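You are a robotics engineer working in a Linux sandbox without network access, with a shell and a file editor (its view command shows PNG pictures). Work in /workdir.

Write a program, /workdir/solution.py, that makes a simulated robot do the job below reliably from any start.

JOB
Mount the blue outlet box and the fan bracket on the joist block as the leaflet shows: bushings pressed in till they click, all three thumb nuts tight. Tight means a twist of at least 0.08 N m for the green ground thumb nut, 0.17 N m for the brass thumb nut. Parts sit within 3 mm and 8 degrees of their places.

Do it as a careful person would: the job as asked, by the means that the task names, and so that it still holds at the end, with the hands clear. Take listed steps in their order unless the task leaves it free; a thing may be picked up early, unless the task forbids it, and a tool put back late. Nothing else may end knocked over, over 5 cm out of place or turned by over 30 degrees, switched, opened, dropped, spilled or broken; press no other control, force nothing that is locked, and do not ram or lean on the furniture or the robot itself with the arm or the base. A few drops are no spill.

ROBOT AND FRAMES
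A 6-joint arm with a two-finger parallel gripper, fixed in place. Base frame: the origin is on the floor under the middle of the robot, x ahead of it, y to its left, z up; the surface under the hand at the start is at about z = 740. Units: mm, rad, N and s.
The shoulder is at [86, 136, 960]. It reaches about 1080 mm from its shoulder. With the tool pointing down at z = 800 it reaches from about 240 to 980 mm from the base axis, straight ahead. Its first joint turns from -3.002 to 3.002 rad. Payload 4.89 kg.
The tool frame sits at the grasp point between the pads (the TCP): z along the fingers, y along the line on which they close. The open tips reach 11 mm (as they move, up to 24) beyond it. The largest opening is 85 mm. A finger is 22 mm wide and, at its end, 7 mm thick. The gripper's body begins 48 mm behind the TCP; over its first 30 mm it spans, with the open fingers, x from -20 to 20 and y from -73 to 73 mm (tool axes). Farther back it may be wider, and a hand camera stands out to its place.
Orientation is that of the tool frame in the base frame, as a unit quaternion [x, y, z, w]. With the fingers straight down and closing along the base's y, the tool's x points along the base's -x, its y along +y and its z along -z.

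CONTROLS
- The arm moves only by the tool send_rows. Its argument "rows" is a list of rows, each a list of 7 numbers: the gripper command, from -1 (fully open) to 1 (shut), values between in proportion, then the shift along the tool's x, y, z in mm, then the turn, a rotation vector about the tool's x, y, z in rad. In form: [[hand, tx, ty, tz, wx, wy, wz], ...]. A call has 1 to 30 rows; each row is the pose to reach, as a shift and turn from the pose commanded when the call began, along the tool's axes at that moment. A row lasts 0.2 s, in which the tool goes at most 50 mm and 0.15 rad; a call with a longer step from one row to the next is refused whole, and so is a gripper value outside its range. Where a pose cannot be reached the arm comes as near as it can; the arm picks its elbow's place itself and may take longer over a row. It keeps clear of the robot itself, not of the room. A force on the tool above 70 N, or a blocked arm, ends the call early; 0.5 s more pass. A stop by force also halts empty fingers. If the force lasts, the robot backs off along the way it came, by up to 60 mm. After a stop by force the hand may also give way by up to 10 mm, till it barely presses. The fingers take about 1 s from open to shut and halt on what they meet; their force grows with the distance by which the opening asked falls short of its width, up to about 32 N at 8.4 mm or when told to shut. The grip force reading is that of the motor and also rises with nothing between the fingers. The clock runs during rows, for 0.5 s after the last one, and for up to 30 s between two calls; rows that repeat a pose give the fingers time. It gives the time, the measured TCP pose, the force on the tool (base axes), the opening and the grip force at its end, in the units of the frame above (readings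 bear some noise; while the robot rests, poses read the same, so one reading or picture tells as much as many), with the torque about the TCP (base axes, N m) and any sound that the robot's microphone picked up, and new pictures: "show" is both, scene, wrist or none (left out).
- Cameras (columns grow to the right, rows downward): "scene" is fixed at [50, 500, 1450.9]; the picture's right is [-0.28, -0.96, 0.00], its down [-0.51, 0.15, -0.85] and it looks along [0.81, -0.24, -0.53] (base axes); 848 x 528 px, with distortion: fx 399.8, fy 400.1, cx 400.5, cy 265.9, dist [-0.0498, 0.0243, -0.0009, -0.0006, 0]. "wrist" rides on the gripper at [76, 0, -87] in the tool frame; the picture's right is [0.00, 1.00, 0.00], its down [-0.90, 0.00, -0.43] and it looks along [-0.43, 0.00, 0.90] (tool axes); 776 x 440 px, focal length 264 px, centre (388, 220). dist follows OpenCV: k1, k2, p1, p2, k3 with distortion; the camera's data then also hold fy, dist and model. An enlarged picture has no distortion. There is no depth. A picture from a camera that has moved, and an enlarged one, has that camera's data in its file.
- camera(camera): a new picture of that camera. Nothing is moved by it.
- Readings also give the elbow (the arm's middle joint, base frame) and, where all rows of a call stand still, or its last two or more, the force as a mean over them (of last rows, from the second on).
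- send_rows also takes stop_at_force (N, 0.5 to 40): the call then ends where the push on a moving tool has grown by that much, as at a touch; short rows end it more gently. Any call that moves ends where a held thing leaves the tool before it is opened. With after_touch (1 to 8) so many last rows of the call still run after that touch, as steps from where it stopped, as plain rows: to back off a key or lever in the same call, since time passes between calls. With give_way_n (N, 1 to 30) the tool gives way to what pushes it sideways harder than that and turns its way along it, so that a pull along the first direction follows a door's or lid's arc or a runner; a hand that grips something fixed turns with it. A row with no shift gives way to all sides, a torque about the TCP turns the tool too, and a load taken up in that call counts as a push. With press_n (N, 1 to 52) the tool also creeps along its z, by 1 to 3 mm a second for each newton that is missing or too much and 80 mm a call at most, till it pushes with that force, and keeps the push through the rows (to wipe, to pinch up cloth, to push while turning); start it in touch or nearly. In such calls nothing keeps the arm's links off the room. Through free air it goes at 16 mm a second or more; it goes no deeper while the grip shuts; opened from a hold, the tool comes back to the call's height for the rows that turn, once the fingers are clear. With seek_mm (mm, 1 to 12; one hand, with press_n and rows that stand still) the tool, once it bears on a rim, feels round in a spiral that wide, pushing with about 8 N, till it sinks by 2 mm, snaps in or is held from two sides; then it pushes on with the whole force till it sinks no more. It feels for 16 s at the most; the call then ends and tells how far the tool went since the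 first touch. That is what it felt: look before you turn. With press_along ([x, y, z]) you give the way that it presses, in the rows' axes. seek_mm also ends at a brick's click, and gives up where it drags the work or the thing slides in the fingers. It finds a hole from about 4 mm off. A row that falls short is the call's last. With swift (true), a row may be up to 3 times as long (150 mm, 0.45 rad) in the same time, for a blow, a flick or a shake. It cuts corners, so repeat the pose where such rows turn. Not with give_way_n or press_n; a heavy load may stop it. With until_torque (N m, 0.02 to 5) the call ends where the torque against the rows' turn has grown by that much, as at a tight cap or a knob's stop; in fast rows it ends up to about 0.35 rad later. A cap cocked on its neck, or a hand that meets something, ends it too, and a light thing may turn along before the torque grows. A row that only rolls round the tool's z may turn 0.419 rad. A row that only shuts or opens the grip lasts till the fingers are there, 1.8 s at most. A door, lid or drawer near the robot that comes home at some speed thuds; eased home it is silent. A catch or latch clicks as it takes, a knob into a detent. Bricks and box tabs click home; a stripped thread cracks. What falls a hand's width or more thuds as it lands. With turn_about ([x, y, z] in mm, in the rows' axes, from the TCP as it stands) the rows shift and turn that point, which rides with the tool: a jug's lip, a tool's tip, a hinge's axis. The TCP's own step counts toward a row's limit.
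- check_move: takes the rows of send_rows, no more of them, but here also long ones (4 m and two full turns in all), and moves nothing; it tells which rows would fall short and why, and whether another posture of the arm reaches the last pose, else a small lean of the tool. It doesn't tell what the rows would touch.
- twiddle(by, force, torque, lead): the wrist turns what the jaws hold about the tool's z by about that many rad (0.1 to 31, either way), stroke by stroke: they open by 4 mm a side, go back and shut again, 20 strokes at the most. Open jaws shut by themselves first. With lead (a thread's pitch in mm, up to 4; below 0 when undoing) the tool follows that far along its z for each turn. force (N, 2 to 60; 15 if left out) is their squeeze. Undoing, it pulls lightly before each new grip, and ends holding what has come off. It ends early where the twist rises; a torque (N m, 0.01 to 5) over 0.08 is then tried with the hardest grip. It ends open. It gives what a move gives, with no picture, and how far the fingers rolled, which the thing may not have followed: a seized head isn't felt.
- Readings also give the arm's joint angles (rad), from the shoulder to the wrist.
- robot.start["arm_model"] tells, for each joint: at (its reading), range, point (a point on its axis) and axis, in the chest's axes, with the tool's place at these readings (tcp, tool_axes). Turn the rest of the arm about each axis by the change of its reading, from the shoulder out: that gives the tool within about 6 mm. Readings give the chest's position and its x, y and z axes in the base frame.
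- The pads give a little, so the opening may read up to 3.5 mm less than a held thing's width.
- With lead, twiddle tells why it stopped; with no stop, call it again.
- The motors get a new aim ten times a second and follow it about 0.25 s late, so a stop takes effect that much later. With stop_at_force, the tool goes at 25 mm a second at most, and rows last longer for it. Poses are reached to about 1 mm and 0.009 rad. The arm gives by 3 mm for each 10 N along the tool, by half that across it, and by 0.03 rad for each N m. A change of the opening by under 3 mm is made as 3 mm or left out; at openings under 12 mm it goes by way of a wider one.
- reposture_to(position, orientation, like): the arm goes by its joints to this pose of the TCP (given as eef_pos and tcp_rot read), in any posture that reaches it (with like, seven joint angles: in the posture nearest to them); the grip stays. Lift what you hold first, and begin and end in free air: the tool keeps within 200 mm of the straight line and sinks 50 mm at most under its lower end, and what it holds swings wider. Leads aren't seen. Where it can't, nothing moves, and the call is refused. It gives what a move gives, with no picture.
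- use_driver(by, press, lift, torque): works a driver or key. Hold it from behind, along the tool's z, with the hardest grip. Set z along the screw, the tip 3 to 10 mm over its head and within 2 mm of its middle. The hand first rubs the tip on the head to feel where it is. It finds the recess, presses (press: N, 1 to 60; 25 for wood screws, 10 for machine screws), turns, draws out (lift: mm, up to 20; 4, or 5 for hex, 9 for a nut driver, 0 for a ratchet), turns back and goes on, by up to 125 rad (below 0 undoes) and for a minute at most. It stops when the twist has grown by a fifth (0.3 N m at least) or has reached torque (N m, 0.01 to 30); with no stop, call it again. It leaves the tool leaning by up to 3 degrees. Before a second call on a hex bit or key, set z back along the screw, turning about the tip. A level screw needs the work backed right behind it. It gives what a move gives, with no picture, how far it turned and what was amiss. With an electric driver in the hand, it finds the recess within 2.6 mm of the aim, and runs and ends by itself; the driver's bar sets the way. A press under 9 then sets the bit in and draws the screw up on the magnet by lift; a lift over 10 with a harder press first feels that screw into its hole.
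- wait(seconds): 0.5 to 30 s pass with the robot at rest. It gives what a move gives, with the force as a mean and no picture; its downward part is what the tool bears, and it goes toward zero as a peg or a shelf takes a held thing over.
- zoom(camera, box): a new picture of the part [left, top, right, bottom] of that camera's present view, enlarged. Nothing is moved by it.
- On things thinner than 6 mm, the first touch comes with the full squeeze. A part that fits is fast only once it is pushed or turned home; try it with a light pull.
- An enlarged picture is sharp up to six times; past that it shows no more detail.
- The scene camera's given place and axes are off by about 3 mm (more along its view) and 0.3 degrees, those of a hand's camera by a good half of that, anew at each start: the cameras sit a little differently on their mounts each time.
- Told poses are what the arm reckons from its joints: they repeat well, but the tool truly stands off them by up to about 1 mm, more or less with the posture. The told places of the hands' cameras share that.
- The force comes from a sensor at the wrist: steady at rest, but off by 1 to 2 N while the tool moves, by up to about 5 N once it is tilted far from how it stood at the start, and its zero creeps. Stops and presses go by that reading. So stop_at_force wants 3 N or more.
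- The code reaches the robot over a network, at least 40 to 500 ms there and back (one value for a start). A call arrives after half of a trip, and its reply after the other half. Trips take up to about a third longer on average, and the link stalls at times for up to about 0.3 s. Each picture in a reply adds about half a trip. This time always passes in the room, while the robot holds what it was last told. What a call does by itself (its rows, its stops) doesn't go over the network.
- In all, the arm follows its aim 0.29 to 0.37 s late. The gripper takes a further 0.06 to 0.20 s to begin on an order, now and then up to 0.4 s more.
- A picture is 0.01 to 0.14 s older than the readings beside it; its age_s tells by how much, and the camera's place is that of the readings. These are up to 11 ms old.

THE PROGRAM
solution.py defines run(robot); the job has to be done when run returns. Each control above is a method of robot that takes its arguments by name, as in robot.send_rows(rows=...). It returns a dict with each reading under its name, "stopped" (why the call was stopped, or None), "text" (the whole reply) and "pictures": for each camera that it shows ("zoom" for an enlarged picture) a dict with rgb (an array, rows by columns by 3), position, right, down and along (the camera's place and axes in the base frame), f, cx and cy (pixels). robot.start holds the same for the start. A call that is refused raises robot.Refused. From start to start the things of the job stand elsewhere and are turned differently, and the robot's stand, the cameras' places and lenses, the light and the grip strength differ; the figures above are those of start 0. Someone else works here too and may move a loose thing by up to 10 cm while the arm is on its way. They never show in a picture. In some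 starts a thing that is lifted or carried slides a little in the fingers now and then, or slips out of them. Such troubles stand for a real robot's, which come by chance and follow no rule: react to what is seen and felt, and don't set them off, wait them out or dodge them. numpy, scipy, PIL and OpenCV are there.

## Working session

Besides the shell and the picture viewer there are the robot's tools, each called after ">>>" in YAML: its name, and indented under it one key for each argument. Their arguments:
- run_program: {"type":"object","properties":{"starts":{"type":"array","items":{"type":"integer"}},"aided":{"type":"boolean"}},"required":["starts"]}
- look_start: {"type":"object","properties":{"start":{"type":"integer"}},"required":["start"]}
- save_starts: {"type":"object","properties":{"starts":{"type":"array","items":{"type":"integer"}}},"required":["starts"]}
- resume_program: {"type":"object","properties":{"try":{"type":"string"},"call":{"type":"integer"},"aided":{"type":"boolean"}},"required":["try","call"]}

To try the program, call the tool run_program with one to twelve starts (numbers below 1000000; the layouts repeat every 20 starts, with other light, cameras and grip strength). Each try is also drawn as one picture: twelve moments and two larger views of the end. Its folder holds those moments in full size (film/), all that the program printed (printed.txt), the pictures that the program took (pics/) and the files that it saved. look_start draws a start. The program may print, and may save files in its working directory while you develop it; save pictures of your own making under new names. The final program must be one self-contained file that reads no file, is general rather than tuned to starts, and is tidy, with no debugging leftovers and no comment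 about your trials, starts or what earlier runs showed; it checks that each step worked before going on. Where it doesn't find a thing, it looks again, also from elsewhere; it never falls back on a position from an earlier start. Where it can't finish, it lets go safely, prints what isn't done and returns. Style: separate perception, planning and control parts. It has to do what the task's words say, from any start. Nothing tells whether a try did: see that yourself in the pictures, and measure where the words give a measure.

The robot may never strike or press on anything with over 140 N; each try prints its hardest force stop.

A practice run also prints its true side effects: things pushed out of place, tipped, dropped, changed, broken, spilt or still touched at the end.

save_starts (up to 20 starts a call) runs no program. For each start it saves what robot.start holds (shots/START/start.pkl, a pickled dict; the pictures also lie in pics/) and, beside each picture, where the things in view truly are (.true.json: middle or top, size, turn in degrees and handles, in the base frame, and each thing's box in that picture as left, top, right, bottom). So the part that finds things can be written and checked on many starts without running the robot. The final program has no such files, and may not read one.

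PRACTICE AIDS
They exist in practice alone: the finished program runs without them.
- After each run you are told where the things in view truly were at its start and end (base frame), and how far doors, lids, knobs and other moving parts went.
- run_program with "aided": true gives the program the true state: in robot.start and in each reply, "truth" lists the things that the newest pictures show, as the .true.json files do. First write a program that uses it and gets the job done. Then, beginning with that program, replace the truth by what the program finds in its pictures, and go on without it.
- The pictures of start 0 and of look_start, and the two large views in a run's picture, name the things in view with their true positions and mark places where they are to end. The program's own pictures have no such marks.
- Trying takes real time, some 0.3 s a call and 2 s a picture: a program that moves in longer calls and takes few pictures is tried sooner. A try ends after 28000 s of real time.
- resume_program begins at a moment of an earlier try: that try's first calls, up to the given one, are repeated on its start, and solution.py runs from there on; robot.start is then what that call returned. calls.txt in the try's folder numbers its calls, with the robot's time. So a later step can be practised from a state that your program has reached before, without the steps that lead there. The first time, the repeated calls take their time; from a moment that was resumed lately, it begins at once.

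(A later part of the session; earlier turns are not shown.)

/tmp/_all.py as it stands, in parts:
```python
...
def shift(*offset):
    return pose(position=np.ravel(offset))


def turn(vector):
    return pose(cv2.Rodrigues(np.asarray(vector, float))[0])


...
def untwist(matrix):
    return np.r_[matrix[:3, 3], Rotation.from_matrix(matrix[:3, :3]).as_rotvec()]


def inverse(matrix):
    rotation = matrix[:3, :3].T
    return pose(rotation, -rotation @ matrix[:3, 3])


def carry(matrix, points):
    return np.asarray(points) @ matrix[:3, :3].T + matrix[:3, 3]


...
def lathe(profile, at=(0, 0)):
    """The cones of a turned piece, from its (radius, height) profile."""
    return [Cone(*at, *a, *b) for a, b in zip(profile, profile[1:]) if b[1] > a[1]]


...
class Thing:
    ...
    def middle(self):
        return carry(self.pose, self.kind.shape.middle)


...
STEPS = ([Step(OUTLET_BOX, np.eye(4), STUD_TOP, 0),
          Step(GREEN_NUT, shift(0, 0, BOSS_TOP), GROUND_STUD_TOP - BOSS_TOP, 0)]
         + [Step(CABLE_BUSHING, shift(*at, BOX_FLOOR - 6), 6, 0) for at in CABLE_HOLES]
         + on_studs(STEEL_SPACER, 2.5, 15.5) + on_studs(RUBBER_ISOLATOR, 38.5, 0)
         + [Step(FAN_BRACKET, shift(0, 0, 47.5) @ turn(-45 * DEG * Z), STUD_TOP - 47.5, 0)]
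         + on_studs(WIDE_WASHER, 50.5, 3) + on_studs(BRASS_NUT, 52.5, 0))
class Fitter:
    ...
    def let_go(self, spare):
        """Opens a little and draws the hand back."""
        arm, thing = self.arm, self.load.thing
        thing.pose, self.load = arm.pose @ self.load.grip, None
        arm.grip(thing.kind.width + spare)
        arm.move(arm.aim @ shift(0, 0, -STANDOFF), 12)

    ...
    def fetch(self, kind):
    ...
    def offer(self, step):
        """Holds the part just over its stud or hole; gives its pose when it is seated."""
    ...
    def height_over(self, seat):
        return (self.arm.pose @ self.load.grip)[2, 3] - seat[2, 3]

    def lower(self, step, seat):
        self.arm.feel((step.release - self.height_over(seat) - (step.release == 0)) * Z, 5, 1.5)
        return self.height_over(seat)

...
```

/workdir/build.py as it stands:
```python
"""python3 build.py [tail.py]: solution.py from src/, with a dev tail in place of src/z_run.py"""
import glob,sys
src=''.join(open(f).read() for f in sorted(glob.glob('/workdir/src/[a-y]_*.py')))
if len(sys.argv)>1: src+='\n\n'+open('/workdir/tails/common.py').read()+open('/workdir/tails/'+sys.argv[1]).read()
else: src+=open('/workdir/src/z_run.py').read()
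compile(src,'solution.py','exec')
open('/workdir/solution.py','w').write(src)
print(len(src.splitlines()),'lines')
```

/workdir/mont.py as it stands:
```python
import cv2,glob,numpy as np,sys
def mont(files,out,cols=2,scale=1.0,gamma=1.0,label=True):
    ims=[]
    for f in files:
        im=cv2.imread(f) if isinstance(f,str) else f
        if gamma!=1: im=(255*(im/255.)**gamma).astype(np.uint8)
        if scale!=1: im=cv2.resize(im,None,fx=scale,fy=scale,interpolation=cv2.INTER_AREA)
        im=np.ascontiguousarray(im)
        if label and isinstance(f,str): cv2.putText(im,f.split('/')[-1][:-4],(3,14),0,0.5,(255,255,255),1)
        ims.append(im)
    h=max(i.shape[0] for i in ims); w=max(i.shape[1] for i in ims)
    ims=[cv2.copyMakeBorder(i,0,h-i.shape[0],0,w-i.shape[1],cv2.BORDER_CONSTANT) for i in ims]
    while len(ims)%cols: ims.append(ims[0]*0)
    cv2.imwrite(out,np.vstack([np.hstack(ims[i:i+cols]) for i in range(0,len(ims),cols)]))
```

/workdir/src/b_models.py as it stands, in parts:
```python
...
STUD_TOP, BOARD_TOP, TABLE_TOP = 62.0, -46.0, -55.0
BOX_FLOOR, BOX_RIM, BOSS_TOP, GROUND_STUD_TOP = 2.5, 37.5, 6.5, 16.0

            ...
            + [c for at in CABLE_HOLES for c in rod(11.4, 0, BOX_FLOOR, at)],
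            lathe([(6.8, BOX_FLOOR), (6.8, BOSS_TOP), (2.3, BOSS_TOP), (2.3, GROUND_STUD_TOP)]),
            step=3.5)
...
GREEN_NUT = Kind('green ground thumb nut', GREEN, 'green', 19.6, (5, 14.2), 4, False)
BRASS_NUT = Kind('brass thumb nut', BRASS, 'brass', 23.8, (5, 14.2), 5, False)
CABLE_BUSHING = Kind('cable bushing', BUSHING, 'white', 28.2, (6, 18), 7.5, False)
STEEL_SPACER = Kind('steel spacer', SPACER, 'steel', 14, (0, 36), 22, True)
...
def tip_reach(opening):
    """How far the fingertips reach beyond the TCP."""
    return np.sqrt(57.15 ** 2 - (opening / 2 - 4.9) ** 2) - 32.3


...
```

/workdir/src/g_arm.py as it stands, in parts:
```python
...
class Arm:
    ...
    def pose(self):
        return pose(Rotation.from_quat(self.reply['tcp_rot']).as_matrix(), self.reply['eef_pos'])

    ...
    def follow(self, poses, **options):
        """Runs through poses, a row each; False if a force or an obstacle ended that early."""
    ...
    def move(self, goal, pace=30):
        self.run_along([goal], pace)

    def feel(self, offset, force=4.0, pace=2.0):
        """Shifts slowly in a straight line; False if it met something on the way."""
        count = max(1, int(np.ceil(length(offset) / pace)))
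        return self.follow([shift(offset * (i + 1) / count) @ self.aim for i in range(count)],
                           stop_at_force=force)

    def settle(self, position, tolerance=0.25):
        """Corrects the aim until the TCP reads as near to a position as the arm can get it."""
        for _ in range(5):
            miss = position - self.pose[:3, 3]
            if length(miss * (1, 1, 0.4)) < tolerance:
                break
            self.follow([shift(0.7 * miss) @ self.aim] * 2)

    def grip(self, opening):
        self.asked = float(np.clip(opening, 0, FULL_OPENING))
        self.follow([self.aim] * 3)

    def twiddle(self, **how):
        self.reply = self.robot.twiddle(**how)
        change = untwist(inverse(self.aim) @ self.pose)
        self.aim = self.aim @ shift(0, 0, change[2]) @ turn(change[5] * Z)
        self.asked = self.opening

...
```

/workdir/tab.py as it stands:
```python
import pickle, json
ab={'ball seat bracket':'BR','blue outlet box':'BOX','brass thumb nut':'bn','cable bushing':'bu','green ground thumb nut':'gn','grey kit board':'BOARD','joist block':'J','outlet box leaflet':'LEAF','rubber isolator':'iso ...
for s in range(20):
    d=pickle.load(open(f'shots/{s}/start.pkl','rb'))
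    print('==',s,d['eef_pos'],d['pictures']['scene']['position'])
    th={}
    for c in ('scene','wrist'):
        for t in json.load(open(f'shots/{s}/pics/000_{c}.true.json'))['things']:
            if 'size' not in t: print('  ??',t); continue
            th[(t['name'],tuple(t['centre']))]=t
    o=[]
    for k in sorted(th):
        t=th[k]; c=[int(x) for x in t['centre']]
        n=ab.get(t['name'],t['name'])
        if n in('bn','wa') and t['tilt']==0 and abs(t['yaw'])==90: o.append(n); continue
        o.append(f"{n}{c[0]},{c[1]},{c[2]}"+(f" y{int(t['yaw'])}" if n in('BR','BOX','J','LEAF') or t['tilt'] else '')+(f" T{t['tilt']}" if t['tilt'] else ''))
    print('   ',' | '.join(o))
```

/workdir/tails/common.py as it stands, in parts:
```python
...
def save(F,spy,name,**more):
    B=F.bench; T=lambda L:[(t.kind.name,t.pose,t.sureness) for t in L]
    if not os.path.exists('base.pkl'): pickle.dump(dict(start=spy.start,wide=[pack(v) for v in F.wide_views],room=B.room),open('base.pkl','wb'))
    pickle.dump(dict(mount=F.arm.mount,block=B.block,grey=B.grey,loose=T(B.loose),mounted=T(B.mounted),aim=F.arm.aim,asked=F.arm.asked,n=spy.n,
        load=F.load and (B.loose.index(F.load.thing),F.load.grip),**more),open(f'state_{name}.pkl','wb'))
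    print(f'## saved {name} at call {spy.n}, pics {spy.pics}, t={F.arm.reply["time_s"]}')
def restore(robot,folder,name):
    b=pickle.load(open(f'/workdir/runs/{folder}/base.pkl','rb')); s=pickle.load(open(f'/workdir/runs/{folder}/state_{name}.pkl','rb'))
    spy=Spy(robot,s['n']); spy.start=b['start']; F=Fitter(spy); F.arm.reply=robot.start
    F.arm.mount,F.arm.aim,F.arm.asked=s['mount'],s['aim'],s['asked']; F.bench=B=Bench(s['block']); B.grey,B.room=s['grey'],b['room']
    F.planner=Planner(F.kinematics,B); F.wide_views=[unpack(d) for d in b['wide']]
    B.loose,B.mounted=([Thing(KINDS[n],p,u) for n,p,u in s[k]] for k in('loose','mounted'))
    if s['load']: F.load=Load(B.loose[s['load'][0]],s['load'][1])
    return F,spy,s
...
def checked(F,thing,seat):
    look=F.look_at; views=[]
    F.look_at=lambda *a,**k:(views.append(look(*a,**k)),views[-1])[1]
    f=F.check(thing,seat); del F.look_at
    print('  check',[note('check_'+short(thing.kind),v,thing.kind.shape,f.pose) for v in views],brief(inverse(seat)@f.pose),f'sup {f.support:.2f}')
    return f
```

```bash
cd /workdir; cat dev.py nm.py; cat runs/008_start21/printed.txt | cut -c1-420; ls runs/008_start21; python3 tab.py | head -60
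```

```text
import glob,pickle,json,sys,time
_src=''.join(open(f).read() for f in sorted(glob.glob('/workdir/src/[a-y]_*.py')))
open('/tmp/_all.py','w').write(_src)
exec(compile(_src,'/tmp/_all.py','exec'))
from mont import mont
np.set_printoptions(precision=2,suppress=True,linewidth=200)
def overlay(view,bodies,gamma=0.75,crop=None):
    im=(255*(view.rgb[:,:,::-1]/255.)**gamma).astype('u1').copy()
    for shape,place in bodies:
        p,t=visible_edges(view,shape,place)
        if not len(p): continue
        px,n=draw_edges(view,place,p,t); o,w=find_edges(view,px,n,3)
        for q,ww,oo in zip(px,w,o): cv2.circle(im,tuple(int(x) for x in np.round(q*16)),20,(0,255,255) if ww>0.2 and abs(oo)<1.5 else (255,0,255),-1,cv2.LINE_AA,4)
    if crop:
        c=view.project(carry(bodies[0][1],bodies[0][0].middle)); x=int(np.clip(c[0]-crop/2,0,im.shape[1]-crop)); im=im[:,x:x+crop]
    return im
def curve_report(views,shape,place,reach=5):
    """per-curve offsets"""
    for piece in shape.solids+shape.cuts+shape.inserts:
        for k,(pts,tan) in enumerate(piece.curves(shape.step/2)):
            if not len(pts): continue
            ok0=np.abs(shape.distance(pts))<0.31
            A=[];b=[]
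            if isinstance(piece,Cone): d1=np.cross(tan,Z); d2=np.tile(Z,(len(pts),1))
            elif abs(tan[0,2])>0.9: d1=np.tile(X,(len(pts),1)); d2=np.tile(Y,(len(pts),1))
            else: d1=np.cross(tan,Z); d2=np.tile(Z,(len(pts),1))
            for v in views:
                s=ok0&~shape.hides(pts,carry(inverse(place),v.eye))&v.holds(v.project(carry(place,pts)),4)
                if not s.any(): continue
                o,w,own,_=edge_equations(v,place,pts[s],tan[s],reach)
                cols=[(own[:,:3]*d1[s]).sum(1),(own[:,:3]*d2[s]).sum(1)]
                if isinstance(piece,Cone): cols+=[own[:,0],own[:,1]] if (piece.x or piece.y) else []
                A.append(np.array(cols).T*np.sqrt(w)[:,None]); b.append(o*np.sqrt(w))
            if not A: continue
            A=np.vstack(A);b=np.concatenate(b); n=(np.abs(A).sum(1)>0).sum()
            if n<6: continue
            x=np.linalg.solve(A.T@A+np.eye(A.shape[1]),A.T@b)
            desc=f"circle@{piece.x},{piece.y} r={(piece.r0,piece.r1)[k]} z={(piece.z0,piece.z1)[k]}" if isinstance(piece,Cone) else f"line {pts.mean(0)} n{d1[0]}"
            print('  ',desc,'->',x,f'n={n}/{len(b)}')
def fit_dims(views,build,dims,place,lens=False,reaches=(12,10,8,6,4,4,3,3,3),corr=np.eye(4),level=False,fixed=()):
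    names=[n for n in dims if n not in fixed]; dims=dict(dims); d0=dict(dims)
    for reach in reaches:
        shape=build(**dims); alt=[build(**{**dims,n:dims[n]+0.001}) for n in names]
        K=12+len(names); M=np.diag(np.r_[1e-3*np.ones(3),[1e9 if level else 1]*2,1,([.25]*3+[1/0.004**2]*3 if lens else [1e12]*6),0.3*np.ones(len(names))]); b=np.zeros(K); rms=[]
        for v in views:
            eye=carry(inverse(place),v.eye)
            def allp(s):
                L=[l for pc in s.solids+s.inserts for l in pc.outline(eye,s.step)]+[c for pc in s.solids+s.cuts+s.inserts for c in pc.curves(s.step)]
                return np.vstack([l[0] for l in L]),np.vstack([l[1] for l in L])
            p,t=allp(shape); s=shape.on_surface(p)&~shape.hides(p,eye)&v.holds(v.project(carry(place,p)),4)
            o,w,own,ln=edge_equations(v,place,p[s],t[s],reach)
            cols=[]
            for a in alt:
                q=allp(a)[0]
                cols.append((own[:,:3]*(q[s]-p[s])).sum(1)/0.001 if len(q)==len(p) else 0*o)
            J=np.c_[own,ln,np.array(cols).T]; M+=J.T*w@J; b+=J.T*w@o; rms.append(np.sqrt((w*o*o).sum()/w.sum()))
        x=np.linalg.solve(M,b); place=place@twist(x[:6])
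        if lens:
            corr=corr@twist(x[6:12])
            for v in views: v.pose=v.told@corr
        for n,dx in zip(names,x[12:]): dims[n]+=dx
    print({k:round(float(v),2) for k,v in dims.items()},'rms',np.array(rms),'pose',untwist(place)*[1,1,1,1e3,1e3,1e3])
    return dims,place,corr
def unpack(d):
    v=View.__new__(View); v.rgb=d['rgb'].astype(np.float32); v.tool=d['tool']; v.pose=d['pose']; v.f=d['f']; v.centre=d['centre']
    v.size=np.array(v.rgb.shape[1::-1]); v.screens=[]; v.slopes={}; v.hand=Body(fingers(round(d['opening'])),v.tool); return v
KN={'ball seat bracket':FAN_BRACKET,'blue outlet box':OUTLET_BOX,'brass thumb nut':BRASS_NUT,'cable bushing':CABLE_BUSHING,'green ground thumb nut':GREEN_NUT,'rubber isolator':RUBBER_ISOLATOR,'steel spacer':STEEL_SPACER,'wide washer':WIDE_WASHER}
def truth(s):
    th={}
    for c in ('scene','wrist'):
        for t in json.load(open(f'/workdir/shots/{s%20}/pics/000_{c}.true.json'))['things']:
            if t['name'] in KN: th[(t['name'],tuple(t['centre']))]=t
    return [Thing(KN[t['name']],shift(t['centre'])@turn(t['yaw']*DEG*Z)@shift(-KN[t['name']].shape.middle)) for t in th.values()]
def noted(run,n):
    d=pickle.load(open(glob.glob(f'/workdir/runs/{run}*/notes/{n:03d}_*.pkl')[0],'rb')); v=unpack(d)
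    v.screens=[(globals()[s],P) for s,P in d['screens']]; return v,globals()[d['shape']],d['place']
import sys,glob,cv2
from mont import mont
fs=[f for n in sys.argv[2:] for f in glob.glob(f'runs/{sys.argv[1]}*/notes/{int(n):03d}_*.jpg')]
mont(fs,'/tmp/m.png',2 if len(fs)<=4 else 3,0.9 if len(fs)<=4 else 0.65)
   [156] send_rows {'stop_at_force': 5} 14 p [547.5, -240.4, 834.6] F [0.0, -0.3, -0.5] T [-0.04, 0.01, -0.01] o 19.6 23.9 stopped in row 14: the force on the tool changed by as much as was asked; the commanded pose now lies on the row's line, as far along as the tool got
height 4.80189172308576
   [157] twiddle {'by': 18, 'force': 15, 'torque': 0.13, 'lead': 0.8} 0 p [548.4, -240.2, 833.1] F [-0.1, -0.3, -0.8] T [0.02, -0.01, -0.01] o 30.4 0.1 mean force: [-0.3, -0.21, -0.94] | fingers rolled: 17.994 | strokes: 7
time_s: 498.9
eef_pos: [548.4, -240.2, 833.1]
tcp_rot: [0.968, 0.25, 0.0, 0.004]
force: [-0.1, -0.3, -0.8]
mean force: [-0.3, -0.21, -0.94]
torque: [0.02, -0.01, -0.01]
opening: 30.4
finger_force: 0.1
joint angles: [-0.705, 0.37, 0.0, 2.002, 2.377, 1.574, 1.93]
elbow: [181.9, -94.1, 1356.1]
chest position: [-0.1, 0.1, 960.0]
chest axes: [[1.0, 0.0, 0.0], [0.0, 1.0, 0.0], [0.0, 0.0, 1.0]]
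fingers rolled: 17.994
strokes: 7 ['stopped', 'text', 'time_s', 'eef_pos', 'tcp_rot', 'force', 'mean force', 'torque', 'opening', 'finger_force', 'joint angles', 'elbow', 'chest position', 'chest axes', 'fingers rolled', 'strokes', 'pictures']
height 3.3011338560598915 [ 546.31 -240.04  833.1 ]
   [158] twiddle {'by': 18, 'force': 15, 'torque': 0.13, 'lead': 0.8} 0 p [548.9, -239.3, 831.5] F [-0.4, -0.7, -0.6] T [0.09, -0.08, 0.0] o 29.5 0.0 mean force: [-0.59, -0.67, -0.91] | fingers rolled: 16.406 | strokes: 6
time_s: 559.8
eef_pos: [548.9, -239.3, 831.5]
tcp_rot: [0.995, -0.097, -0.002, -0.002]
force: [-0.4, -0.7, -0.6]
mean force: [-0.59, -0.67, -0.91]
torque: [0.09, -0.08, 0.0]
opening: 29.5
finger_force: 0.0
joint angles: [-0.705, 0.375, 0.0, 1.995, 2.365, 1.569, 2.632]
elbow: [182.9, -96.2, 1355.0]
chest position: [-0.1, 0.1, 960.0]
chest axes: [[1.0, 0.0, 0.0], [0.0, 1.0, 0.0], [0.0, 0.0, 1.0]]
fingers rolled: 16.406
strokes: 6 ['stopped', 'text', 'time_s', 'eef_pos', 'tcp_rot', 'force', 'mean force', 'torque', 'opening', 'finger_force', 'joint angles', 'elbow', 'chest position', 'chest axes', 'fingers rolled', 'strokes', 'pictures']
height 1.702357094575632 [ 546.31 -240.05  831.5 ]
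   [159] send_rows {} 3 p [548.9, -239.3, 831.5] F [-0.7, -0.7, -0.9] T [0.08, -0.11, 0.0] o 29.5 0.0 mean force: [-0.53, -0.65, -0.86]
   [160] send_rows {} 7 p [549.0, -239.5, 871.5] F [-0.6, -0.3, -1.1] T [0.03, -0.1, -0.01] o 29.5 0.1 
   [161] send_rows {} 2 p [547.2, -240.5, 871.4] F [-0.3, -0.3, -0.9] T [0.03, -0.06, -0.01] o 29.5 0.0 
  check [1, 2] [0.68 1.58 0.91] T0.1 Y-0.7 sup 0.80
## saved green at call 165, pics 2, t=577.0
  inspect [3, 4] cable bushing [551.   84.6 757.1] [550.95  84.64 748.09] T0.0 Y-9.1 sure 0.77 hover -0.4 guesses [0, 0]
  held 5 [-0.66  0.02 31.58] was [-0.53  0.58 31.71] rot [ 0.09  0.02 -0.01] sup 0.54 free [-0.37  0.09 31.1 ] [ 0.5   0.23 -1.7 ] open 28.1
  held 6 [-0.57  0.03 31.56] was [-0.66  0.02 31.58] rot [ 0.13 -0.23 -0.01] sup 0.50 free [-1.07  0.04 32.23] [ 0.5 -1.2 -0. ] open 28.1
## saved bushing_offered at call 188, pics 7, t=617.0
   [189] send_rows {'stop_at_force': 5} 12 p [575.5, -212.3, 824.0] F [-0.2, -0.2, -0.1] T [0.03, -0.05, 0.0] o 28.1 31.0 stopped in row 12: the force on the tool changed by as much as was asked; the commanded pose now lies on the row's line, as far along as the tool got
height 1.0378804205158758
  held 7 [-0.6   0.03 31.52] was [-0.57  0.03 31.56] rot [ 0.12 -0.02 -0.  ] sup 0.45 free [-0.96  0.1  32.06] [ 0.58 -0.84  0.15] open 28.1
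   [191] send_rows {} 4 p [575.7, -212.4, 823.8] F [-0.6, -0.3, 3.9] T [0.04, -0.1, -0.01] o 28.1 30.8 mean force: [-0.69, -0.05, 3.63]
height 0.8773608483950284
   [192] send_rows {} 4 p [576.0, -212.6, 823.8] F [-1.3, 0.3, 6.2] T [0.05, -0.09, -0.01] o 28.1 30.9 mean force: [-1.17, 0.44, 6.14]
height 0.8773608483950284
   [193] send_rows {} 4 p [576.0, -212.8, 823.8] F [-1.9, 0.9, 8.8] T [0.06, -0.03, -0.01] o 28.1 30.9 mean force: [-2.02, 1.04, 8.8]
height 0.8773608483950284
   [194] send_rows {} 4 p [575.5, -212.6, 822.8] F [-2.8, 1.7, 11.3] T [0.07, 0.0, -0.02] o 28.1 30.7 mean force: [-2.45, 2.01, 11.43] | heard: snap
height -0.12263915160497163
   [195] send_rows {} 4 p [575.5, -212.6, 822.8] F [-3.4, 2.0, 14.1] T [0.06, 0.01, -0.03] o 28.1 31.3 mean force: [-3.46, 2.08, 13.92]
height -0.12263915160497163
   [196] send_rows {} 4 p [575.7, -212.7, 822.5] F [-3.8, 2.7, 17.9] T [0.06, 0.05, -0.05] o 27.5 30.6 mean force: [-4.1, 2.72, 17.87]
height -0.4222616943451385
   [197] send_rows {} 4 p [575.8, -212.7, 822.0] F [-4.6, 2.9, 20.1] T [0.09, 0.03, -0.06] o 27.5 30.9 mean force: [-4.55, 3.02, 20.01]
height -0.9222616943451385
   [198] send_rows {} 4 p [575.8, -212.8, 821.5] F [-2.2, 3.1, 21.6] T [0.15, 0.0, -0.04] o 27.5 31.0 mean force: [-2.38, 3.2, 21.64]
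height -1.4217632751690417
  held 8 [-1.02 -0.03 31.48] was [-0.6   0.03 31.52] rot [ 0.34 -0.16  0.01] sup 0.35 free [-0.66  0.06 30.93] [ 0.27 -0.91 -0.02] open 27.5
base.pkl
calls.txt
film
film.png
notes
pics
printed.txt
solution.py
state_bushing_offered.pkl
state_green.pkl
== 0 [559.8, 42.5, 1099.8] [  50.   500.  1450.9]
    BR760,-517,772 y15 T6 | BOX507,129,767 y61 T6 | bn | bn | bu723,-190,758 | bu776,118,749 | gn640,178,748 | J598,-240,803 y-90 | iso411,-477,744 | iso667,-656,744 | sp522,-51,767 | sp789,45,758 | wa | wa
== 1 [625.3, 37.2, 1083.0] [ 400.   650.  1450.9]
    BR721,-540,771 y154 T5 | BOX618,-28,768 y-90 | bn | bn | bu455,171,749 | bu551,85,758 | gn481,-22,756 | BOARD573,-240,751 | J548,-240,803 y-90 | LEAF820,-241,873 y-92 | iso646,-155,753 | iso682,-324,753 | sp379,-321,758 | sp745,32,758 | wa | wa
== 2 [590.2, 79.0, 1086.8] [ 220.   650.  1450.9]
    BR651,-425,774 y-90 | BOX618,22,768 y-90 | bn | bn | bu604,159,758 | bu697,179,752 y-38 T37 | gn460,-46,756 | BOARD573,-190,751 | J548,-190,803 y-90 | LEAF832,-165,873 y-93 | iso355,-257,744 | iso622,-530,753 | sp547,-59,767 | sp726,76,758 | wa | wa
== 3 [275.5, -514.6, 1051.5] [ 400.   500.  1290.9]
    BR681,-503,774 y-60 | BOX618,22,768 y-90 | bn | bn | bu494,199,749 | bu755,228,749 | gn528,11,756 | iso391,-362,744 | iso534,-375,753 | sp464,-51,767 | sp544,221,758 | wa | wa
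== 4 [553.2, -183.6, 1066.0] [ 220.  -500.  1290.9]
    BR701,-425,774 y-90 | BOX703,64,768 y92 | bn | bn | bu533,206,749 | bu764,237,749 | gn595,187,749 y177 T90 | BOARD623,-190,751 | J598,-190,803 y-90 | LEAF907,-209,873 y-93 | iso702,-312,753 | iso735,-95,753 | sp482,-269,747 y-93 T90 | sp568,106,767 | wa | wa
== 5 [537.2, 158.5, 1031.7] [  50.   650.  1450.9]
  ?? {'name': 'teal t-shirt', 'centre': [430.0, 480.0, 762.0], 'corners': [[319.0, 462.0, 755.0], [433.0, 385.0, 756.0], [536.0, 511.0, 750.0], [374.0, 596.0, 745.0]], 'top_z': 805.0, 'own_corners': [[379.0, 457.0, 743.0], [434.0, 486.0, 742.0], [462.0, 418.0, 741.0], [386.0, 595.0, 741.0]], 'lies_open': 0.22, 'neck': [475.0, 515.0, 742.0]}
  ?? {'name': 'teal t-shirt', 'centre': [430.0, 480.0, 762.0], 'corners': [[319.0, 462.0, 755.0], [433.0, 385.0, 756.0], [536.0, 511.0, 750.0], [374.0, 596.0, 745.0]], 'top_z': 805.0, 'own_corners': [[379.0, 457.0, 743.0], [434.0, 486.0, 742.0], [462.0, 418.0, 741.0], [386.0, 595.0, 741.0]], 'lies_open': 0.22, 'neck': [475.0, 515.0, 742.0], 'box': [571, 0, 776, 155]}
    BR651,-425,774 y-90 | BOX618,22,768 y-90 | bn | bn | bu498,63,758 | bu685,130,758 | gn360,9,748 | J548,-190,803 y-90 | iso357,-365,744 | iso494,-561,750 y2 T90 | sp583,194,747 y-179 T90 | sp673,244,758 | wa | wa
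== 6 [446.7, -302.6, 1005.9] [ 220.   650.  1290.9]
    BR751,-425,774 y-90 | BOX716,230,764 y-3 T4 | bn | bn | bu456,143,749 | bu539,79,754 y78 T90 | gn612,-25,756 | BOARD673,-190,751 | J648,-190,803 y-90 | iso547,-189,750 y179 T36 | iso715,-51,753 | sp763,-37,767 | sp926,99,758 | wa | wa
== 7 [558.7, -48.9, 1083.8] [ 220.  -500.  1450.9]
    BR701,-537,773 y39 T8 | BOX585,181,764 y-29 T4 | bn | bn | bu485,-99,758 | bu632,64,758 | gn341,-33,748 | BOARD573,-240,751 | J548,-240,803 y-90 | LEAF833,-207,873 y-96 | iso401,-358,744 | iso486,-429,753 | sp454,-214,767 | sp721,125,758 | wa | wa
== 8 [235.3, -583.8, 1030.7] [ 400.  -500.  1450.9]
    BR668,-578,774 y77 | BOX618,-128,768 y-90 | bn | bn | bu519,-65,758 | bu556,104,749 | gn435,-216,748 | iso640,-739,744 | iso715,-263,744 | sp482,-492,767 | sp722,-145,758 | wa | wa
== 9 [543.1, -213.2, 1004.3] [ 220.  -500.  1290.9]
    BR326,-302,765 y-127 | BOX841,-174,768 y-135 | bn412,-462,756 | bn455,-504,756 | bu701,-98,758 | bu1007,16,749 | gn856,-283,748 | BOARD660,-292,751 | J642,-274,803 y-135 | LEAF826,-516,873 y-140 | iso380,-616,744 | iso460,-207,744 | sp580,-164,747 y48 T90 | sp1013,-71,758 | wa458,-416,759 | wa501,-458,759
== 10 [395.7, 176.1, 1103.4] [  50.   650.  1450.9]
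    BR652,-538,774 y-98 | BOX643,1,768 y80 | bn | bn | bu594,161,758 | bu663,181,750 y168 T9 | gn653,-107,756 | iso353,-275,744 | iso706,-333,744 | sp455,-47,767 | sp660,118,767 | wa | wa
== 11 [351.4, 366.9, 1085.4] [  50.   500.  1290.9]
    BR655,337,774 y-45 | BOX315,629,768 y-45 | bn603,200,756 | bn646,243,756 | bu178,684,758 | bu331,797,749 | gn177,559,756 | BOARD433,448,751 | J416,430,803 y-45 | iso470,594,749 y156 T27 | iso644,169,753 | sp143,601,767 | sp164,469,758 | wa557,246,759 | wa600,288,759
== 12 [439.5, -165.2, 1083.7] [ 220.  -500.  1450.9]
    BR626,-659,772 y6 T13 | BOX618,-78,768 y-90 | bn | bn | bu470,60,758 | bu479,-97,758 | gn558,50,756 | BOARD573,-290,751 | J548,-290,803 y-90 | iso350,-604,744 | iso513,-626,753 | sp610,116,758 | sp661,-332,767 | wa | wa
== 13 [328.8, -278.5, 1012.2] [ 220.   500.  1290.9]
    BR715,-590,772 y-144 T6 | BOX632,-79,768 y-131 | bn | bn | bu373,-46,749 | bu508,37,758 | gn381,-114,748 | BOARD573,-290,751 | J548,-290,803 y-90 | iso418,-407,744 | iso478,-638,753 | sp502,-108,767 | sp768,-50,758 | wa | wa
== 14 [580.2, 116.7, 1083.3] [  50.   500.  1450.9]
    BR685,-512,774 y171 | BOX624,-16,768 y-175 | bn | bn | bu471,80,758 | bu679,116,758 | gn560,99,756 | iso440,-264,744 | iso460,-479,753 | sp437,-204,758 | sp506,182,758 | wa | wa
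== 15 [367.6, -397.7, 1071.4] [ 400.   500.  1290.9]
    BR725,-424,771 y169 T5 | BOX785,181,759 y147 | bn | bn | bu436,212,754 y90 T90 | bu560,100,758 | gn619,26,756 | J548,-140,803 y-90 | iso481,-334,753 | iso698,-258,751 y124 T42 | sp436,-124,758 | sp663,18,767 | wa | wa
== 16 [207.9, -443.8, 1077.0] [ 400.   650.  1450.9]
    BR693,-539,774 y9 | BOX618,-28,768 y-90 | bn | bn | bu650,157,749 | bu788,71,749 | gn682,61,756 | iso480,-467,753 | iso661,-288,753 | sp461,49,767 | sp469,-67,767 | wa | wa
== 17 [330.0, -326.7, 1030.7] [ 400.   650.  1290.9]
    BR522,-614,772 y-10 T11 | BOX618,-28,768 y-90 | bn | bn | bu435,-29,754 y90 T90 | bu712,212,749 | gn509,162,748 | BOARD573,-240,751 | J548,-240,803 y-90 | iso698,-343,751 y5 T43 | iso700,-555,750 y-37 T34 | sp536,-82,767 | sp832,9,758 | wa | wa
== 18 [557.4, -221.2, 1031.5] [ 220.   500.  1450.9]
    BR701,-525,774 y-90 | BOX686,-29,768 y99 | bn | bn | bu518,-51,758 | bu664,103,749 | gn812,-26,748 | BOARD623,-290,751 | J598,-290,803 y-90 | LEAF902,-285,873 y-92 | iso526,-662,750 y-177 T90 | iso582,-471,753 | sp581,-7,767 | sp798,51,758 | wa | wa
== 19 [624.4, 51.6, 1094.2] [ 400.   650.  1450.9]
    BR730,-606,774 y107 | BOX748,63,768 y61 T6 | bn | bn | bu573,-84,758 | bu594,-32,758 | gn554,-129,756 | iso456,-441,744 | iso756,-485,744 | sp435,-39,758 | sp570,150,758 | wa | wa
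```

View /workdir/start0/pics/000_scene.png

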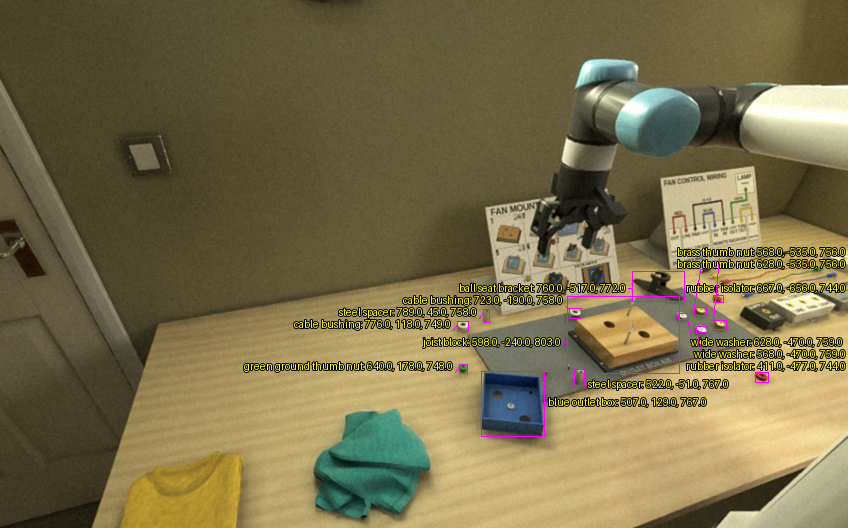

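```bash
cd /workdir; 
python3 - <<'E'
import re
p='src/b_models.py'; s=open(p).read()
s=s.replace("BOX_FLOOR, BOX_RIM, BOSS_TOP, GROUND_STUD_TOP = 2.5, 37.5, 6.5, 16.0","BOX_FLOOR, BOX_RIM, BOSS_TOP, GROUND_STUD_TOP = 2.5, 37.5, 6.5, 13.4")
s=s.replace("lathe([(6.8, BOX_FLOOR), (6.8, BOSS_TOP), (2.3, BOSS_TOP), (2.3, GROUND_STUD_TOP)]),","lathe([(6.8, BOX_FLOOR), (6.8, BOSS_TOP), (2.3, BOSS_TOP), (2.3, 12.6),\n                   (1.6, GROUND_STUD_TOP)]),")
s=s.replace("23.8, (5, 14.2), 5, False)","23.8, (5, 14.2), 7, False)")
open(p,'w').write(s)
p='src/g_arm.py'; s=open(p).read()
s=s.replace("""        change = untwist(inverse(self.aim) @ self.pose)
        self.aim = self.aim @ shift(0, 0, change[2]) @ turn(change[5] * Z)
""","""        roll = untwist(inverse(self.aim) @ self.pose)[5]
        self.aim = pose((self.aim @ turn(roll * Z))[:3, :3], self.pose[:3, 3])
""")
open(p,'w').write(s)
E
cat >> tails/common.py <<'E'
def tighten_dev(F,seat,torque,lead):
    for i in range(8):
        F.arm.twiddle(by=15,force=15,torque=torque,lead=lead); r=F.arm.reply; print('height',F.height_over(seat), r['stopped'])
        extra=[k for k in r if k not in ['stopped', 'text', 'time_s', 'eef_pos', 'tcp_rot', 'force', 'mean force', 'torque', 'opening', 'finger_force', 'joint angles', 'elbow', 'chest position', 'chest axes', 'fingers rolled', 'strokes', 'pictures']]
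        if r['stopped'] or extra or r['fingers rolled']<10: print(r['text'],{k:r[k] for k in extra}); break
def done(F,spy,thing,seat,name):
    spy.loud=False; thing.pose=checked(F,thing,seat).pose; F.bench.loose.remove(thing); F.bench.mounted.append(thing); save(F,spy,name)
E
cat > tails/m3.py <<'E'
def run(robot):
    F,spy,s=restore(robot,'007_start21','green_offered'); spy.n=155; seat=s['seat']; step=STEPS[1]; spy.loud=True; arm=F.arm
    for t in F.bench.loose:
        if t.kind is STEEL_SPACER and t.middle[1]<-700: t.pose=shift(745,32,740)
    print('height',F.lower(step,seat))
    tighten_dev(F,seat,0.13,0.8)
    thing=F.load.thing; F.let_go(9); done(F,spy,thing,seat,'green')
    box=F.bench.mounted[0]; box.pose=checked(F,box,box.pose).pose
    for i,step in enumerate(STEPS[2:],2):
        kind=step.kind; print('=====',i,kind.name)
        F.fetch(kind); seat=F.offer(step); save(F,spy,f'offered{i}',seat=seat); spy.loud=True; print('height',F.lower(step,seat))
        thing=F.load.thing
        if kind is BRASS_NUT: tighten_dev(F,seat,0.25,1.0)
        F.let_go(8)
        if kind is CABLE_BUSHING:
            arm.grip(13); top=pose(arm.aim[:3,:3],carry(seat,(18+tip_reach(13)+6)*Z)); arm.move(top); arm.settle(top[:3,3]); zero=arm.reply['force'][2]
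            arm.feel(-8*Z,4,1.0)
            for k in range(12):
                f=arm.reply['force'][2]-zero; print('tip over seat',arm.pose[2,3]-top[2,3]+6,f)
                if f>48 or (i==3 and 'snap' in arm.heard): break
                arm.follow([shift(-min(4,(54-f)/3.5)*Z)@arm.aim]*4)
            arm.move(shift(30*Z)@top,8)
        done(F,spy,thing,seat,f'step{i}')
E
python3 build.py m3.py
```

```text
1770 lines
```

>>> resume_program:
  try: "runs/007_start21"
  call: 155

```text
start 21: the program crashed; ended at 855 s after 129 calls; force stops 0; side effects: ob spacer is still touched; picture: runs/009_start21/film.png
truly, at the start (base frame, mm): blue outlet box middle [618.0, -28.0, 768.0], turned -90.0 degrees; steel spacer middle [379.0, -321.0, 758.0], turned 108.0 degrees; rubber isolator middle [682.0, -324.0, 753.0], turned 90.0 degrees; wide washer middle [578.0, -470.0, 759.0], turned -90.0 degrees; steel spacer middle [745.0, 32.0, 758.0], turned 130.0 degrees; rubber isolator middle [646.0, -155.0, 753.0], turned 169.0 degrees; wide washer middle [518.0, -470.0, 759.0], turned -90.0 degrees; ball seat bracket middle [721.0, -540.0, 771.0], turned 154.0 degrees; green ground thumb nut middle [481.0, -22.0, 756.0], turned 121.0 degrees; cable bushing middle [455.0, 171.0, 749.0], turned 130.0 degrees; brass thumb nut middle [578.0, -535.0, 756.0], turned 90.0 degrees; cable bushing middle [551.0, 85.0, 758.0], turned -162.0 degrees; brass thumb nut middle [518.0, -535.0, 756.0], turned 90.0 degrees; joist block middle [548.0, -240.0, 803.0], turned -90.0 degrees; grey kit board middle [573.0, -240.0, 751.0], turned -90.0 degrees
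truly, at the end (base frame, mm): blue outlet box middle [548.0, -240.0, 814.0], turned -90.0 degrees; steel spacer middle [591.0, -282.0, 816.0], turned 121.0 degrees; rubber isolator middle [682.0, -324.0, 753.0], turned 90.0 degrees; steel spacer middle [745.0, 32.0, 783.0], turned 130.0 degrees; rubber isolator middle [646.0, -155.0, 753.0], turned 169.0 degrees; ball seat bracket middle [722.0, -540.0, 771.0], turned 154.0 degrees; green ground thumb nut middle [548.0, -240.0, 810.0], turned 106.0 degrees; cable bushing middle [520.0, -268.0, 801.0], turned 82.0 degrees; brass thumb nut middle [578.0, -535.0, 756.0], turned 90.0 degrees; cable bushing middle [576.0, -212.0, 801.0], turned 173.0 degrees; outlet box leaflet middle [820.0, -241.0, 873.0], turned -92.0 degrees; grey kit board middle [573.0, -240.0, 751.0], turned -90.0 degrees; joist block middle [549.0, -240.0, 803.0], turned -90.0 degrees
2.9, 0.1, 16.2] T [0.04, -0.03, -0.02] o 12.8 0.2 mean force: [-2.89, 0.08, 16.18] | heard: snap
tip over seat -0.49534783621220413 16.7
   [239] send_rows {} 9 p [519.7, -268.1, 870.1] F [-0.2, -0.2, -1.0] T [0.02, -0.04, -0.02] o 12.8 0.0 
  check [15, 16] [-0.01 -0.58 -0.11] T1.4 Y3.5 sup 0.65
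## saved step3 at call 243, pics 18, t=764.3
===== 4 steel spacer
  inspect [17, 18] steel spacer [ 378.7 -321.2  758.1] [ 378.64 -321.18  740.1 ] T0.0 Y6.0 sure 0.81 hover 0.6 guesses [0, 0]
  held 19 [-0.14  0.26 46.63] was [ 0.35  0.26 46.6 ] rot [ 0.21 -0.08 -0.01] sup 0.89 free [-0.24  0.27 46.84] [ 0.28 -0.02 -0.06] open 13.1
  held 20 [-0.08  0.19 46.64] was [-0.14  0.26 46.63] rot [-0.03  0.12 -0.  ] sup 0.83 free [-0.12  0.19 46.72] [-0.02  0.16 -0.03] open 13.1
## saved offered4 at call 263, pics 23, t=801.0
   [264] send_rows {'stop_at_force': 5} 30 p [590.6, -282.3, 869.4] F [0.0, -0.1, -0.9] T [-0.01, -0.01, 0.0] o 13.1 22.8 
   [265] send_rows {'stop_at_force': 5} 7 p [590.5, -282.0, 858.5] F [-0.4, 0.0, -1.0] T [-0.01, -0.08, -0.01] o 13.1 22.5 
height 14.97985423754983
   [266] send_rows {} 3 p [590.4, -282.0, 858.5] F [0.0, -0.2, -0.6] T [0.01, -0.01, -0.01] o 22.9 0.1 mean force: [-0.11, -0.21, -0.87]
   [267] send_rows {} 7 p [590.1, -282.0, 899.0] F [-0.5, 0.2, -1.0] T [-0.04, -0.09, -0.03] o 22.9 0.0 
  check [21, 22] [ 0.42 -0.08  1.07] T0.2 Y-0.2 sup 0.85
## saved step4 at call 272, pics 25, t=828.9
===== 5 steel spacer
  inspect [23, 24] steel spacer [744.9  31.6 757.9] [744.9   31.58 739.89] T0.0 Y3.3 sure 0.75 hover 0.4 guesses [0, 0]
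  held 25 [-0.22 -2.82 46.61] was [-0.28  0.21 46.61] rot [-0.02 -0.02  0.  ] sup 0.13 free [ 0.25 -2.78 45.58] [ 0.04 -0.77  0.01] open 13.7
Traceback (most recent call last):
  File "solution.py", line 1758, in run
    F.fetch(kind); seat=F.offer(step); save(F,spy,f'offered{i}',seat=seat); spy.loud=True; print('height',F.lower(step,seat))
    ~~~~~~~^^^^^^
  File "solution.py", line 1625, in fetch
    grasp = self.pick(thing, shunned)
  File "solution.py", line 1592, in pick
    self.measure_load()
    ~~~~~~~~~~~~~~~~~^^
  File "solution.py", line 1602, in measure_load
    raise Trouble(f'the {thing.kind.name} is not in the fingers')
<run_path>.Trouble: the steel spacer is not in the fingers
```

```bash
cd /workdir; cut -c1-330 runs/009_start21/printed.txt | head -90; python3 nm.py 009 15 16 19 21 22 25
```

```text
   [156] send_rows {'stop_at_force': 5} 14 p [547.5, -240.4, 834.6] F [0.0, -0.3, -0.5] T [-0.04, 0.01, -0.01] o 19.6 23.9 stopped in row 14: the force on the tool changed by as much as was asked; the commanded pose now lies on the row's line, as far along as the tool got
height 4.80189172308576
   [157] twiddle {'by': 15, 'force': 15, 'torque': 0.13, 'lead': 0.8} 0 p [548.4, -240.4, 833.1] F [-0.5, -0.3, -1.0] T [0.03, -0.08, -0.01] o 30.1 0.1 mean force: [-0.64, -0.2, -0.98] | fingers rolled: 14.992 | strokes: 6
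height 3.304767647817698 None
   [158] twiddle {'by': 15, 'force': 15, 'torque': 0.13, 'lead': 0.8} 0 p [550.0, -240.9, 831.3] F [-0.3, 0.0, -0.9] T [-0.01, -0.05, -0.01] o 28.8 0.0 mean force: [-0.53, -0.1, -1.22] | fingers rolled: 14.992 | strokes: 6
height 1.5110632126244354 None
   [159] twiddle {'by': 15, 'force': 15, 'torque': 0.13, 'lead': 0.8} 0 p [548.9, -240.5, 829.2] F [-0.2, 0.0, -1.0] T [0.0, -0.05, 0.0] o 28.8 0.0 mean force: [-0.2, -0.26, -1.01] | fingers rolled: 7.889 | strokes: 5 | stopped: the twist at the wrist rose to the torque asked for
height -0.5991136867140767 the twist at the wrist rose to the torque asked for
time_s: 593.2
eef_pos: [548.9, -240.5, 829.2]
tcp_rot: [0.365, 0.931, -0.008, -0.004]
force: [-0.2, 0.0, -1.0]
mean force: [-0.2, -0.26, -1.01]
torque: [0.0, -0.05, 0.0]
opening: 28.8
finger_force: 0.0
joint angles: [-0.698, 0.382, 0.0, 1.995, 2.375, 1.588, 0.049]
elbow: [186.1, -96.0, 1353.9]
chest position: [-0.1, 0.1, 960.0]
chest axes: [[1.0, 0.0, 0.0], [0.0, 1.0, 0.0], [0.0, 0.0, 1.0]]
fingers rolled: 7.889
strokes: 5
stopped: the twist at the wrist rose to the torque asked for {}
   [160] send_rows {} 3 p [548.9, -240.5, 829.2] F [-0.3, -0.3, -1.1] T [0.04, -0.07, 0.0] o 28.8 0.0 mean force: [-0.19, -0.22, -0.99]
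   [161] send_rows {} 7 p [549.3, -239.7, 868.7] F [-0.9, 0.0, -1.2] T [0.01, -0.14, -0.01] o 29.2 0.1 
   [162] send_rows {} 2 p [548.8, -240.1, 869.8] F [-0.7, 0.0, -1.1] T [-0.02, -0.12, -0.01] o 29.2 0.1 
  check [1, 2] [0.24 0.57 1.13] T0.1 Y0.6 sup 0.77
## saved green at call 166, pics 2, t=608.6
  check [3, 4] [0.28 0.51 0.18] T0.2 Y0.6 sup 0.89
===== 2 cable bushing
  inspect [5, 6] cable bushing [550.9  84.7 757.3] [550.89  84.69 748.32] T0.0 Y-5.4 sure 0.77 hover -0.2 guesses [0, 0]
  held 7 [-0.39 -0.02 31.68] was [-0.29  0.23 31.79] rot [0.01 0.02 0.  ] sup 0.57 free [-0.22 -0.02 31.36] [ 0.13 -0.1  -0.78] open 28.1
  held 8 [-0.3  -0.04 31.62] was [-0.39 -0.02 31.68] rot [ 0.02  0.01 -0.01] sup 0.50 free [-0.86 -0.08 32.36] [-0.02 -1.44  0.01] open 28.1
## saved offered2 at call 188, pics 9, t=653.1
   [189] send_rows {'stop_at_force': 5} 12 p [575.5, -212.0, 824.3] F [-0.2, -0.4, 0.0] T [0.02, -0.06, 0.0] o 28.1 31.6 stopped in row 12: the force on the tool changed by as much as was asked; the commanded pose now lies on the row's line, as far along as the tool got
height 1.2062621809398024
   [190] send_rows {} 3 p [575.5, -214.5, 824.1] F [0.1, -8.6, -1.9] T [0.11, -0.04, -0.04] o 35.6 0.0 mean force: [0.09, -6.38, -1.56]
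   [191] send_rows {} 7 p [575.6, -211.8, 863.8] F [-0.1, 0.1, -1.2] T [-0.03, -0.04, -0.03] o 36.7 0.0 
   [192] send_rows {} 3 p [575.6, -211.8, 863.8] F [0.0, 0.2, -1.4] T [-0.04, -0.02, -0.03] o 12.8 0.0 mean force: [-0.11, 0.0, -1.15]
   [193] send_rows {} 4 p [576.0, -212.1, 840.2] F [-0.2, -0.3, -0.7] T [0.04, -0.05, -0.01] o 12.8 0.1 
   [194] send_rows {'stop_at_force': 4} 8 p [576.1, -212.3, 835.3] F [0.1, -0.1, -0.4] T [0.01, 0.0, -0.01] o 12.8 0.1 stopped in row 8: the force on the tool changed by as much as was asked; the commanded pose now lies on the row's line, as far along as the tool got
tip over seat 1.0063231235550347 0.29999999999999993
   [195] send_rows {} 4 p [576.2, -212.4, 835.0] F [-1.4, 1.0, 7.8] T [0.04, 0.01, -0.01] o 12.8 0.0 mean force: [-1.44, 1.02, 7.85]
tip over seat 0.7063231235550802 8.5
   [196] send_rows {} 4 p [576.3, -212.3, 834.1] F [-4.1, 2.3, 16.2] T [0.04, 0.02, -0.01] o 12.8 0.1 mean force: [-4.23, 1.91, 15.95] | heard: snap
tip over seat -0.19367687644489706 16.9
   [197] send_rows {} 4 p [576.3, -212.4, 834.0] F [-6.1, 3.7, 26.2] T [0.1, 0.05, -0.01] o 13.1 1.8 mean force: [-6.07, 3.71, 25.64]
tip over seat -0.2936768764449198 26.9
   [198] send_rows {} 4 p [576.4, -212.4, 834.0] F [-7.6, 2.8, 35.2] T [0.12, 0.13, -0.01] o 13.1 0.8 mean force: [-7.93, 2.84, 35.02]
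tip over seat -0.2936768764449198 35.900000000000006
   [199] send_rows {} 4 p [576.3, -212.6, 833.9] F [-7.0, 3.7, 44.1] T [0.13, 0.08, -0.02] o 13.7 2.2 mean force: [-7.08, 3.57, 44.0]
tip over seat -0.39367687644494254 44.800000000000004
   [200] send_rows {} 4 p [576.6, -212.5, 834.0] F [-7.2, 5.7, 48.2] T [-0.14, 0.11, -0.04] o 12.8 6.7 mean force: [-7.56, 4.68, 48.69]
tip over seat -0.2936768764449198 48.900000000000006
   [201] send_rows {} 11 p [575.7, -211.6, 870.3] F [-0.3, 0.0, -1.2] T [-0.01, -0.07, -0.03] o 13.1 0.0 
  check [9, 10] [0.9  2.2  0.21] T1.3 Y0.7 sup 0.68
## saved step2 at call 205, pics 11, t=690.2
===== 3 cable bushing
  inspect [11, 12] cable bushing [455.2 171.1 748.3] [455.21 171.06 739.27] T0.0 Y2.2 sure 0.67 hover -0.3 guesses [0, 0]
  held 13 [-0.11  0.02 31.42] was [ 0.03 -0.35 31.43] rot [-0.08  0.13 -0.02] sup 0.62 free [ 0.03  0.05 31.35] [-0.1   0.48 -3.25] open 27.5
  held 14 [ 0.02 -0.03 31.37] was [-0.11  0.02 31.42] rot [0.14 0.03 0.  ] sup 0.48 free [-0.74  0.08 32.48] [ 0.86 -1.3   0.23] open 27.5
## saved offered3 at call 225, pics 16, t=729.0
   [226] send_rows {'stop_at_force': 5} 12 p [521.1, -268.3, 824.2] F [-0.3, 0.0, 0.1] T [-0.01, -0.08, -0.01] o 27.5 31.3 stopped in row 12: the force on the tool changed by as much as was asked; the commanded pose now lies on the row's line, as far along as the tool got
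height 1.2598372016292387
   [227] send_rows {} 3 p [520.9, -266.3, 824.3] F [-1.5, 5.2, 0.2] T [0.01, -0.13, 0.03] o 34.7 0.1 mean force: [-1.12, 3.96, 0.2]
   [228] send_rows {} 7 p [521.4, -268.2, 863.5] F [-0.2, 0.0, -1.2] T [-0.02, -0.04, -0.02] o 36.7 0.1 
   [229] send_rows {} 3 p [521.5, -268.2, 863.5] F [-0.4, 0.3, -1.3] T [-0.06, -0.08, -0.01] o 12.8 0.0 mean force: [-0.33, 0.15, -1.02]
   [230] send_rows {} 4 p [520.5, -268.3, 840.2] F [-0.9, -0.1, -0.7] T [0.0, -0.14, -0.01] o 12.8 0.0 
   [231] send_rows {} 2 p [520.5, -268.3, 840.3] F [-1.0, 0.2, -0.7] T [-0.05, -0.16, -0.01] o 12.8 0.0 
   [232] send_rows {} 2 p [520.5, -268.3, 840.3] F [-0.7, 0.2, -0.8] T [-0.04, -0.12, -0.01] o 12.8 0.1 
   [233] send_rows {} 2 p [520.5, -269.2, 840.0] F [-0.8, -0.1, -0.9] T [0.01, -0.13, -0.01] o 12.8 0.1 
   [234] send_rows {} 2 p [520.2, -268.4, 841.5] F [-0.4, -0.4, -0.7] T [0.05, -0.08, -0.01] o 12.8 0.1 
   [235] send_rows {} 2 p [520.4, -269.4, 840.3] F [-0.8, -0.3, -0.5] T [0.02, -0.12, -0.01] o 12.8 0.0 
   [236] send_rows {'stop_at_force': 4} 8 p [520.6, -269.4, 835.2] F [-0.5, 0.0, -0.2] T [-0.02, -0.11, 0.0] o 12.8 0.1 stopped in row 8: the force on the tool changed by as much as was asked; the commanded pose now lies on the row's line, as far along as the tool got
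tip over seat 0.8046521637878641 0.3
   [237] send_rows {} 4 p [520.6, -269.3, 834.9] F [-0.1, 0.4, 8.9] T [0.01, -0.11, -0.01] o 12.8 0.0 mean force: [-0.52, 0.12, 8.38]
tip over seat 0.5046521637877959 9.4
   [238] send_rows {} 4 p [520.6, -269.2, 833.9] F [-2.9, 0.1, 16.2] T [0.04, -0.03, -0.02] o 12.8 0.2 mean force: [-2.89, 0.08, 16.18] | heard: snap
tip over seat -0.49534783621220413 16.7
   [239] send_rows {} 9 p [519.7, -268.1, 870.1] F [-0.2, -0.2, -1.0] T [0.02, -0.04, -0.02] o 12.8 0.0 
  check [15, 16] [-0.01 -0.58 -0.11] T1.4 Y3.5 sup 0.65
## saved step3 at call 243, pics 18, t=764.3
===== 4 steel spacer
  inspect [17, 18] steel spacer [ 378.7 -321.2  758.1] [ 378.64 -321.18  740.1 ] T0.0 Y6.0 sure 0.81 hover 0.6 guesses [0, 0]
  held 19 [-0.14  0.26 46.63] was [ 0.35  0.26 46.6 ] rot [ 0.21 -0.08 -0.01] sup 0.89 free [-0.24  0.27 46.84] [ 0.28 -0.02 -0.06] open 13.1
  held 20 [-0.08  0.19 46.64] was [-0.14  0.26 46.63] rot [-0.03  0.12 -0.  ] sup 0.83 free [-0.12  0.19 46.72] [-0.02  0.16 -0.03] open 13.1
## saved offered4 at call 263, pics 23, t=801.0
   [264] send_rows {'stop_at_force': 5} 30 p [590.6, -282.3, 869.4] F [0.0, -0.1, -0.9] T [-0.01, -0.01, 0.0] o 13.1 22.8 
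   [265] send_rows {'stop_at_force': 5} 7 p [590.5, -282.0, 858.5] F [-0.4, 0.0, -1.0] T [-0.01, -0.08, -0.01] o 13.1 22.5 
height 14.97985423754983
```

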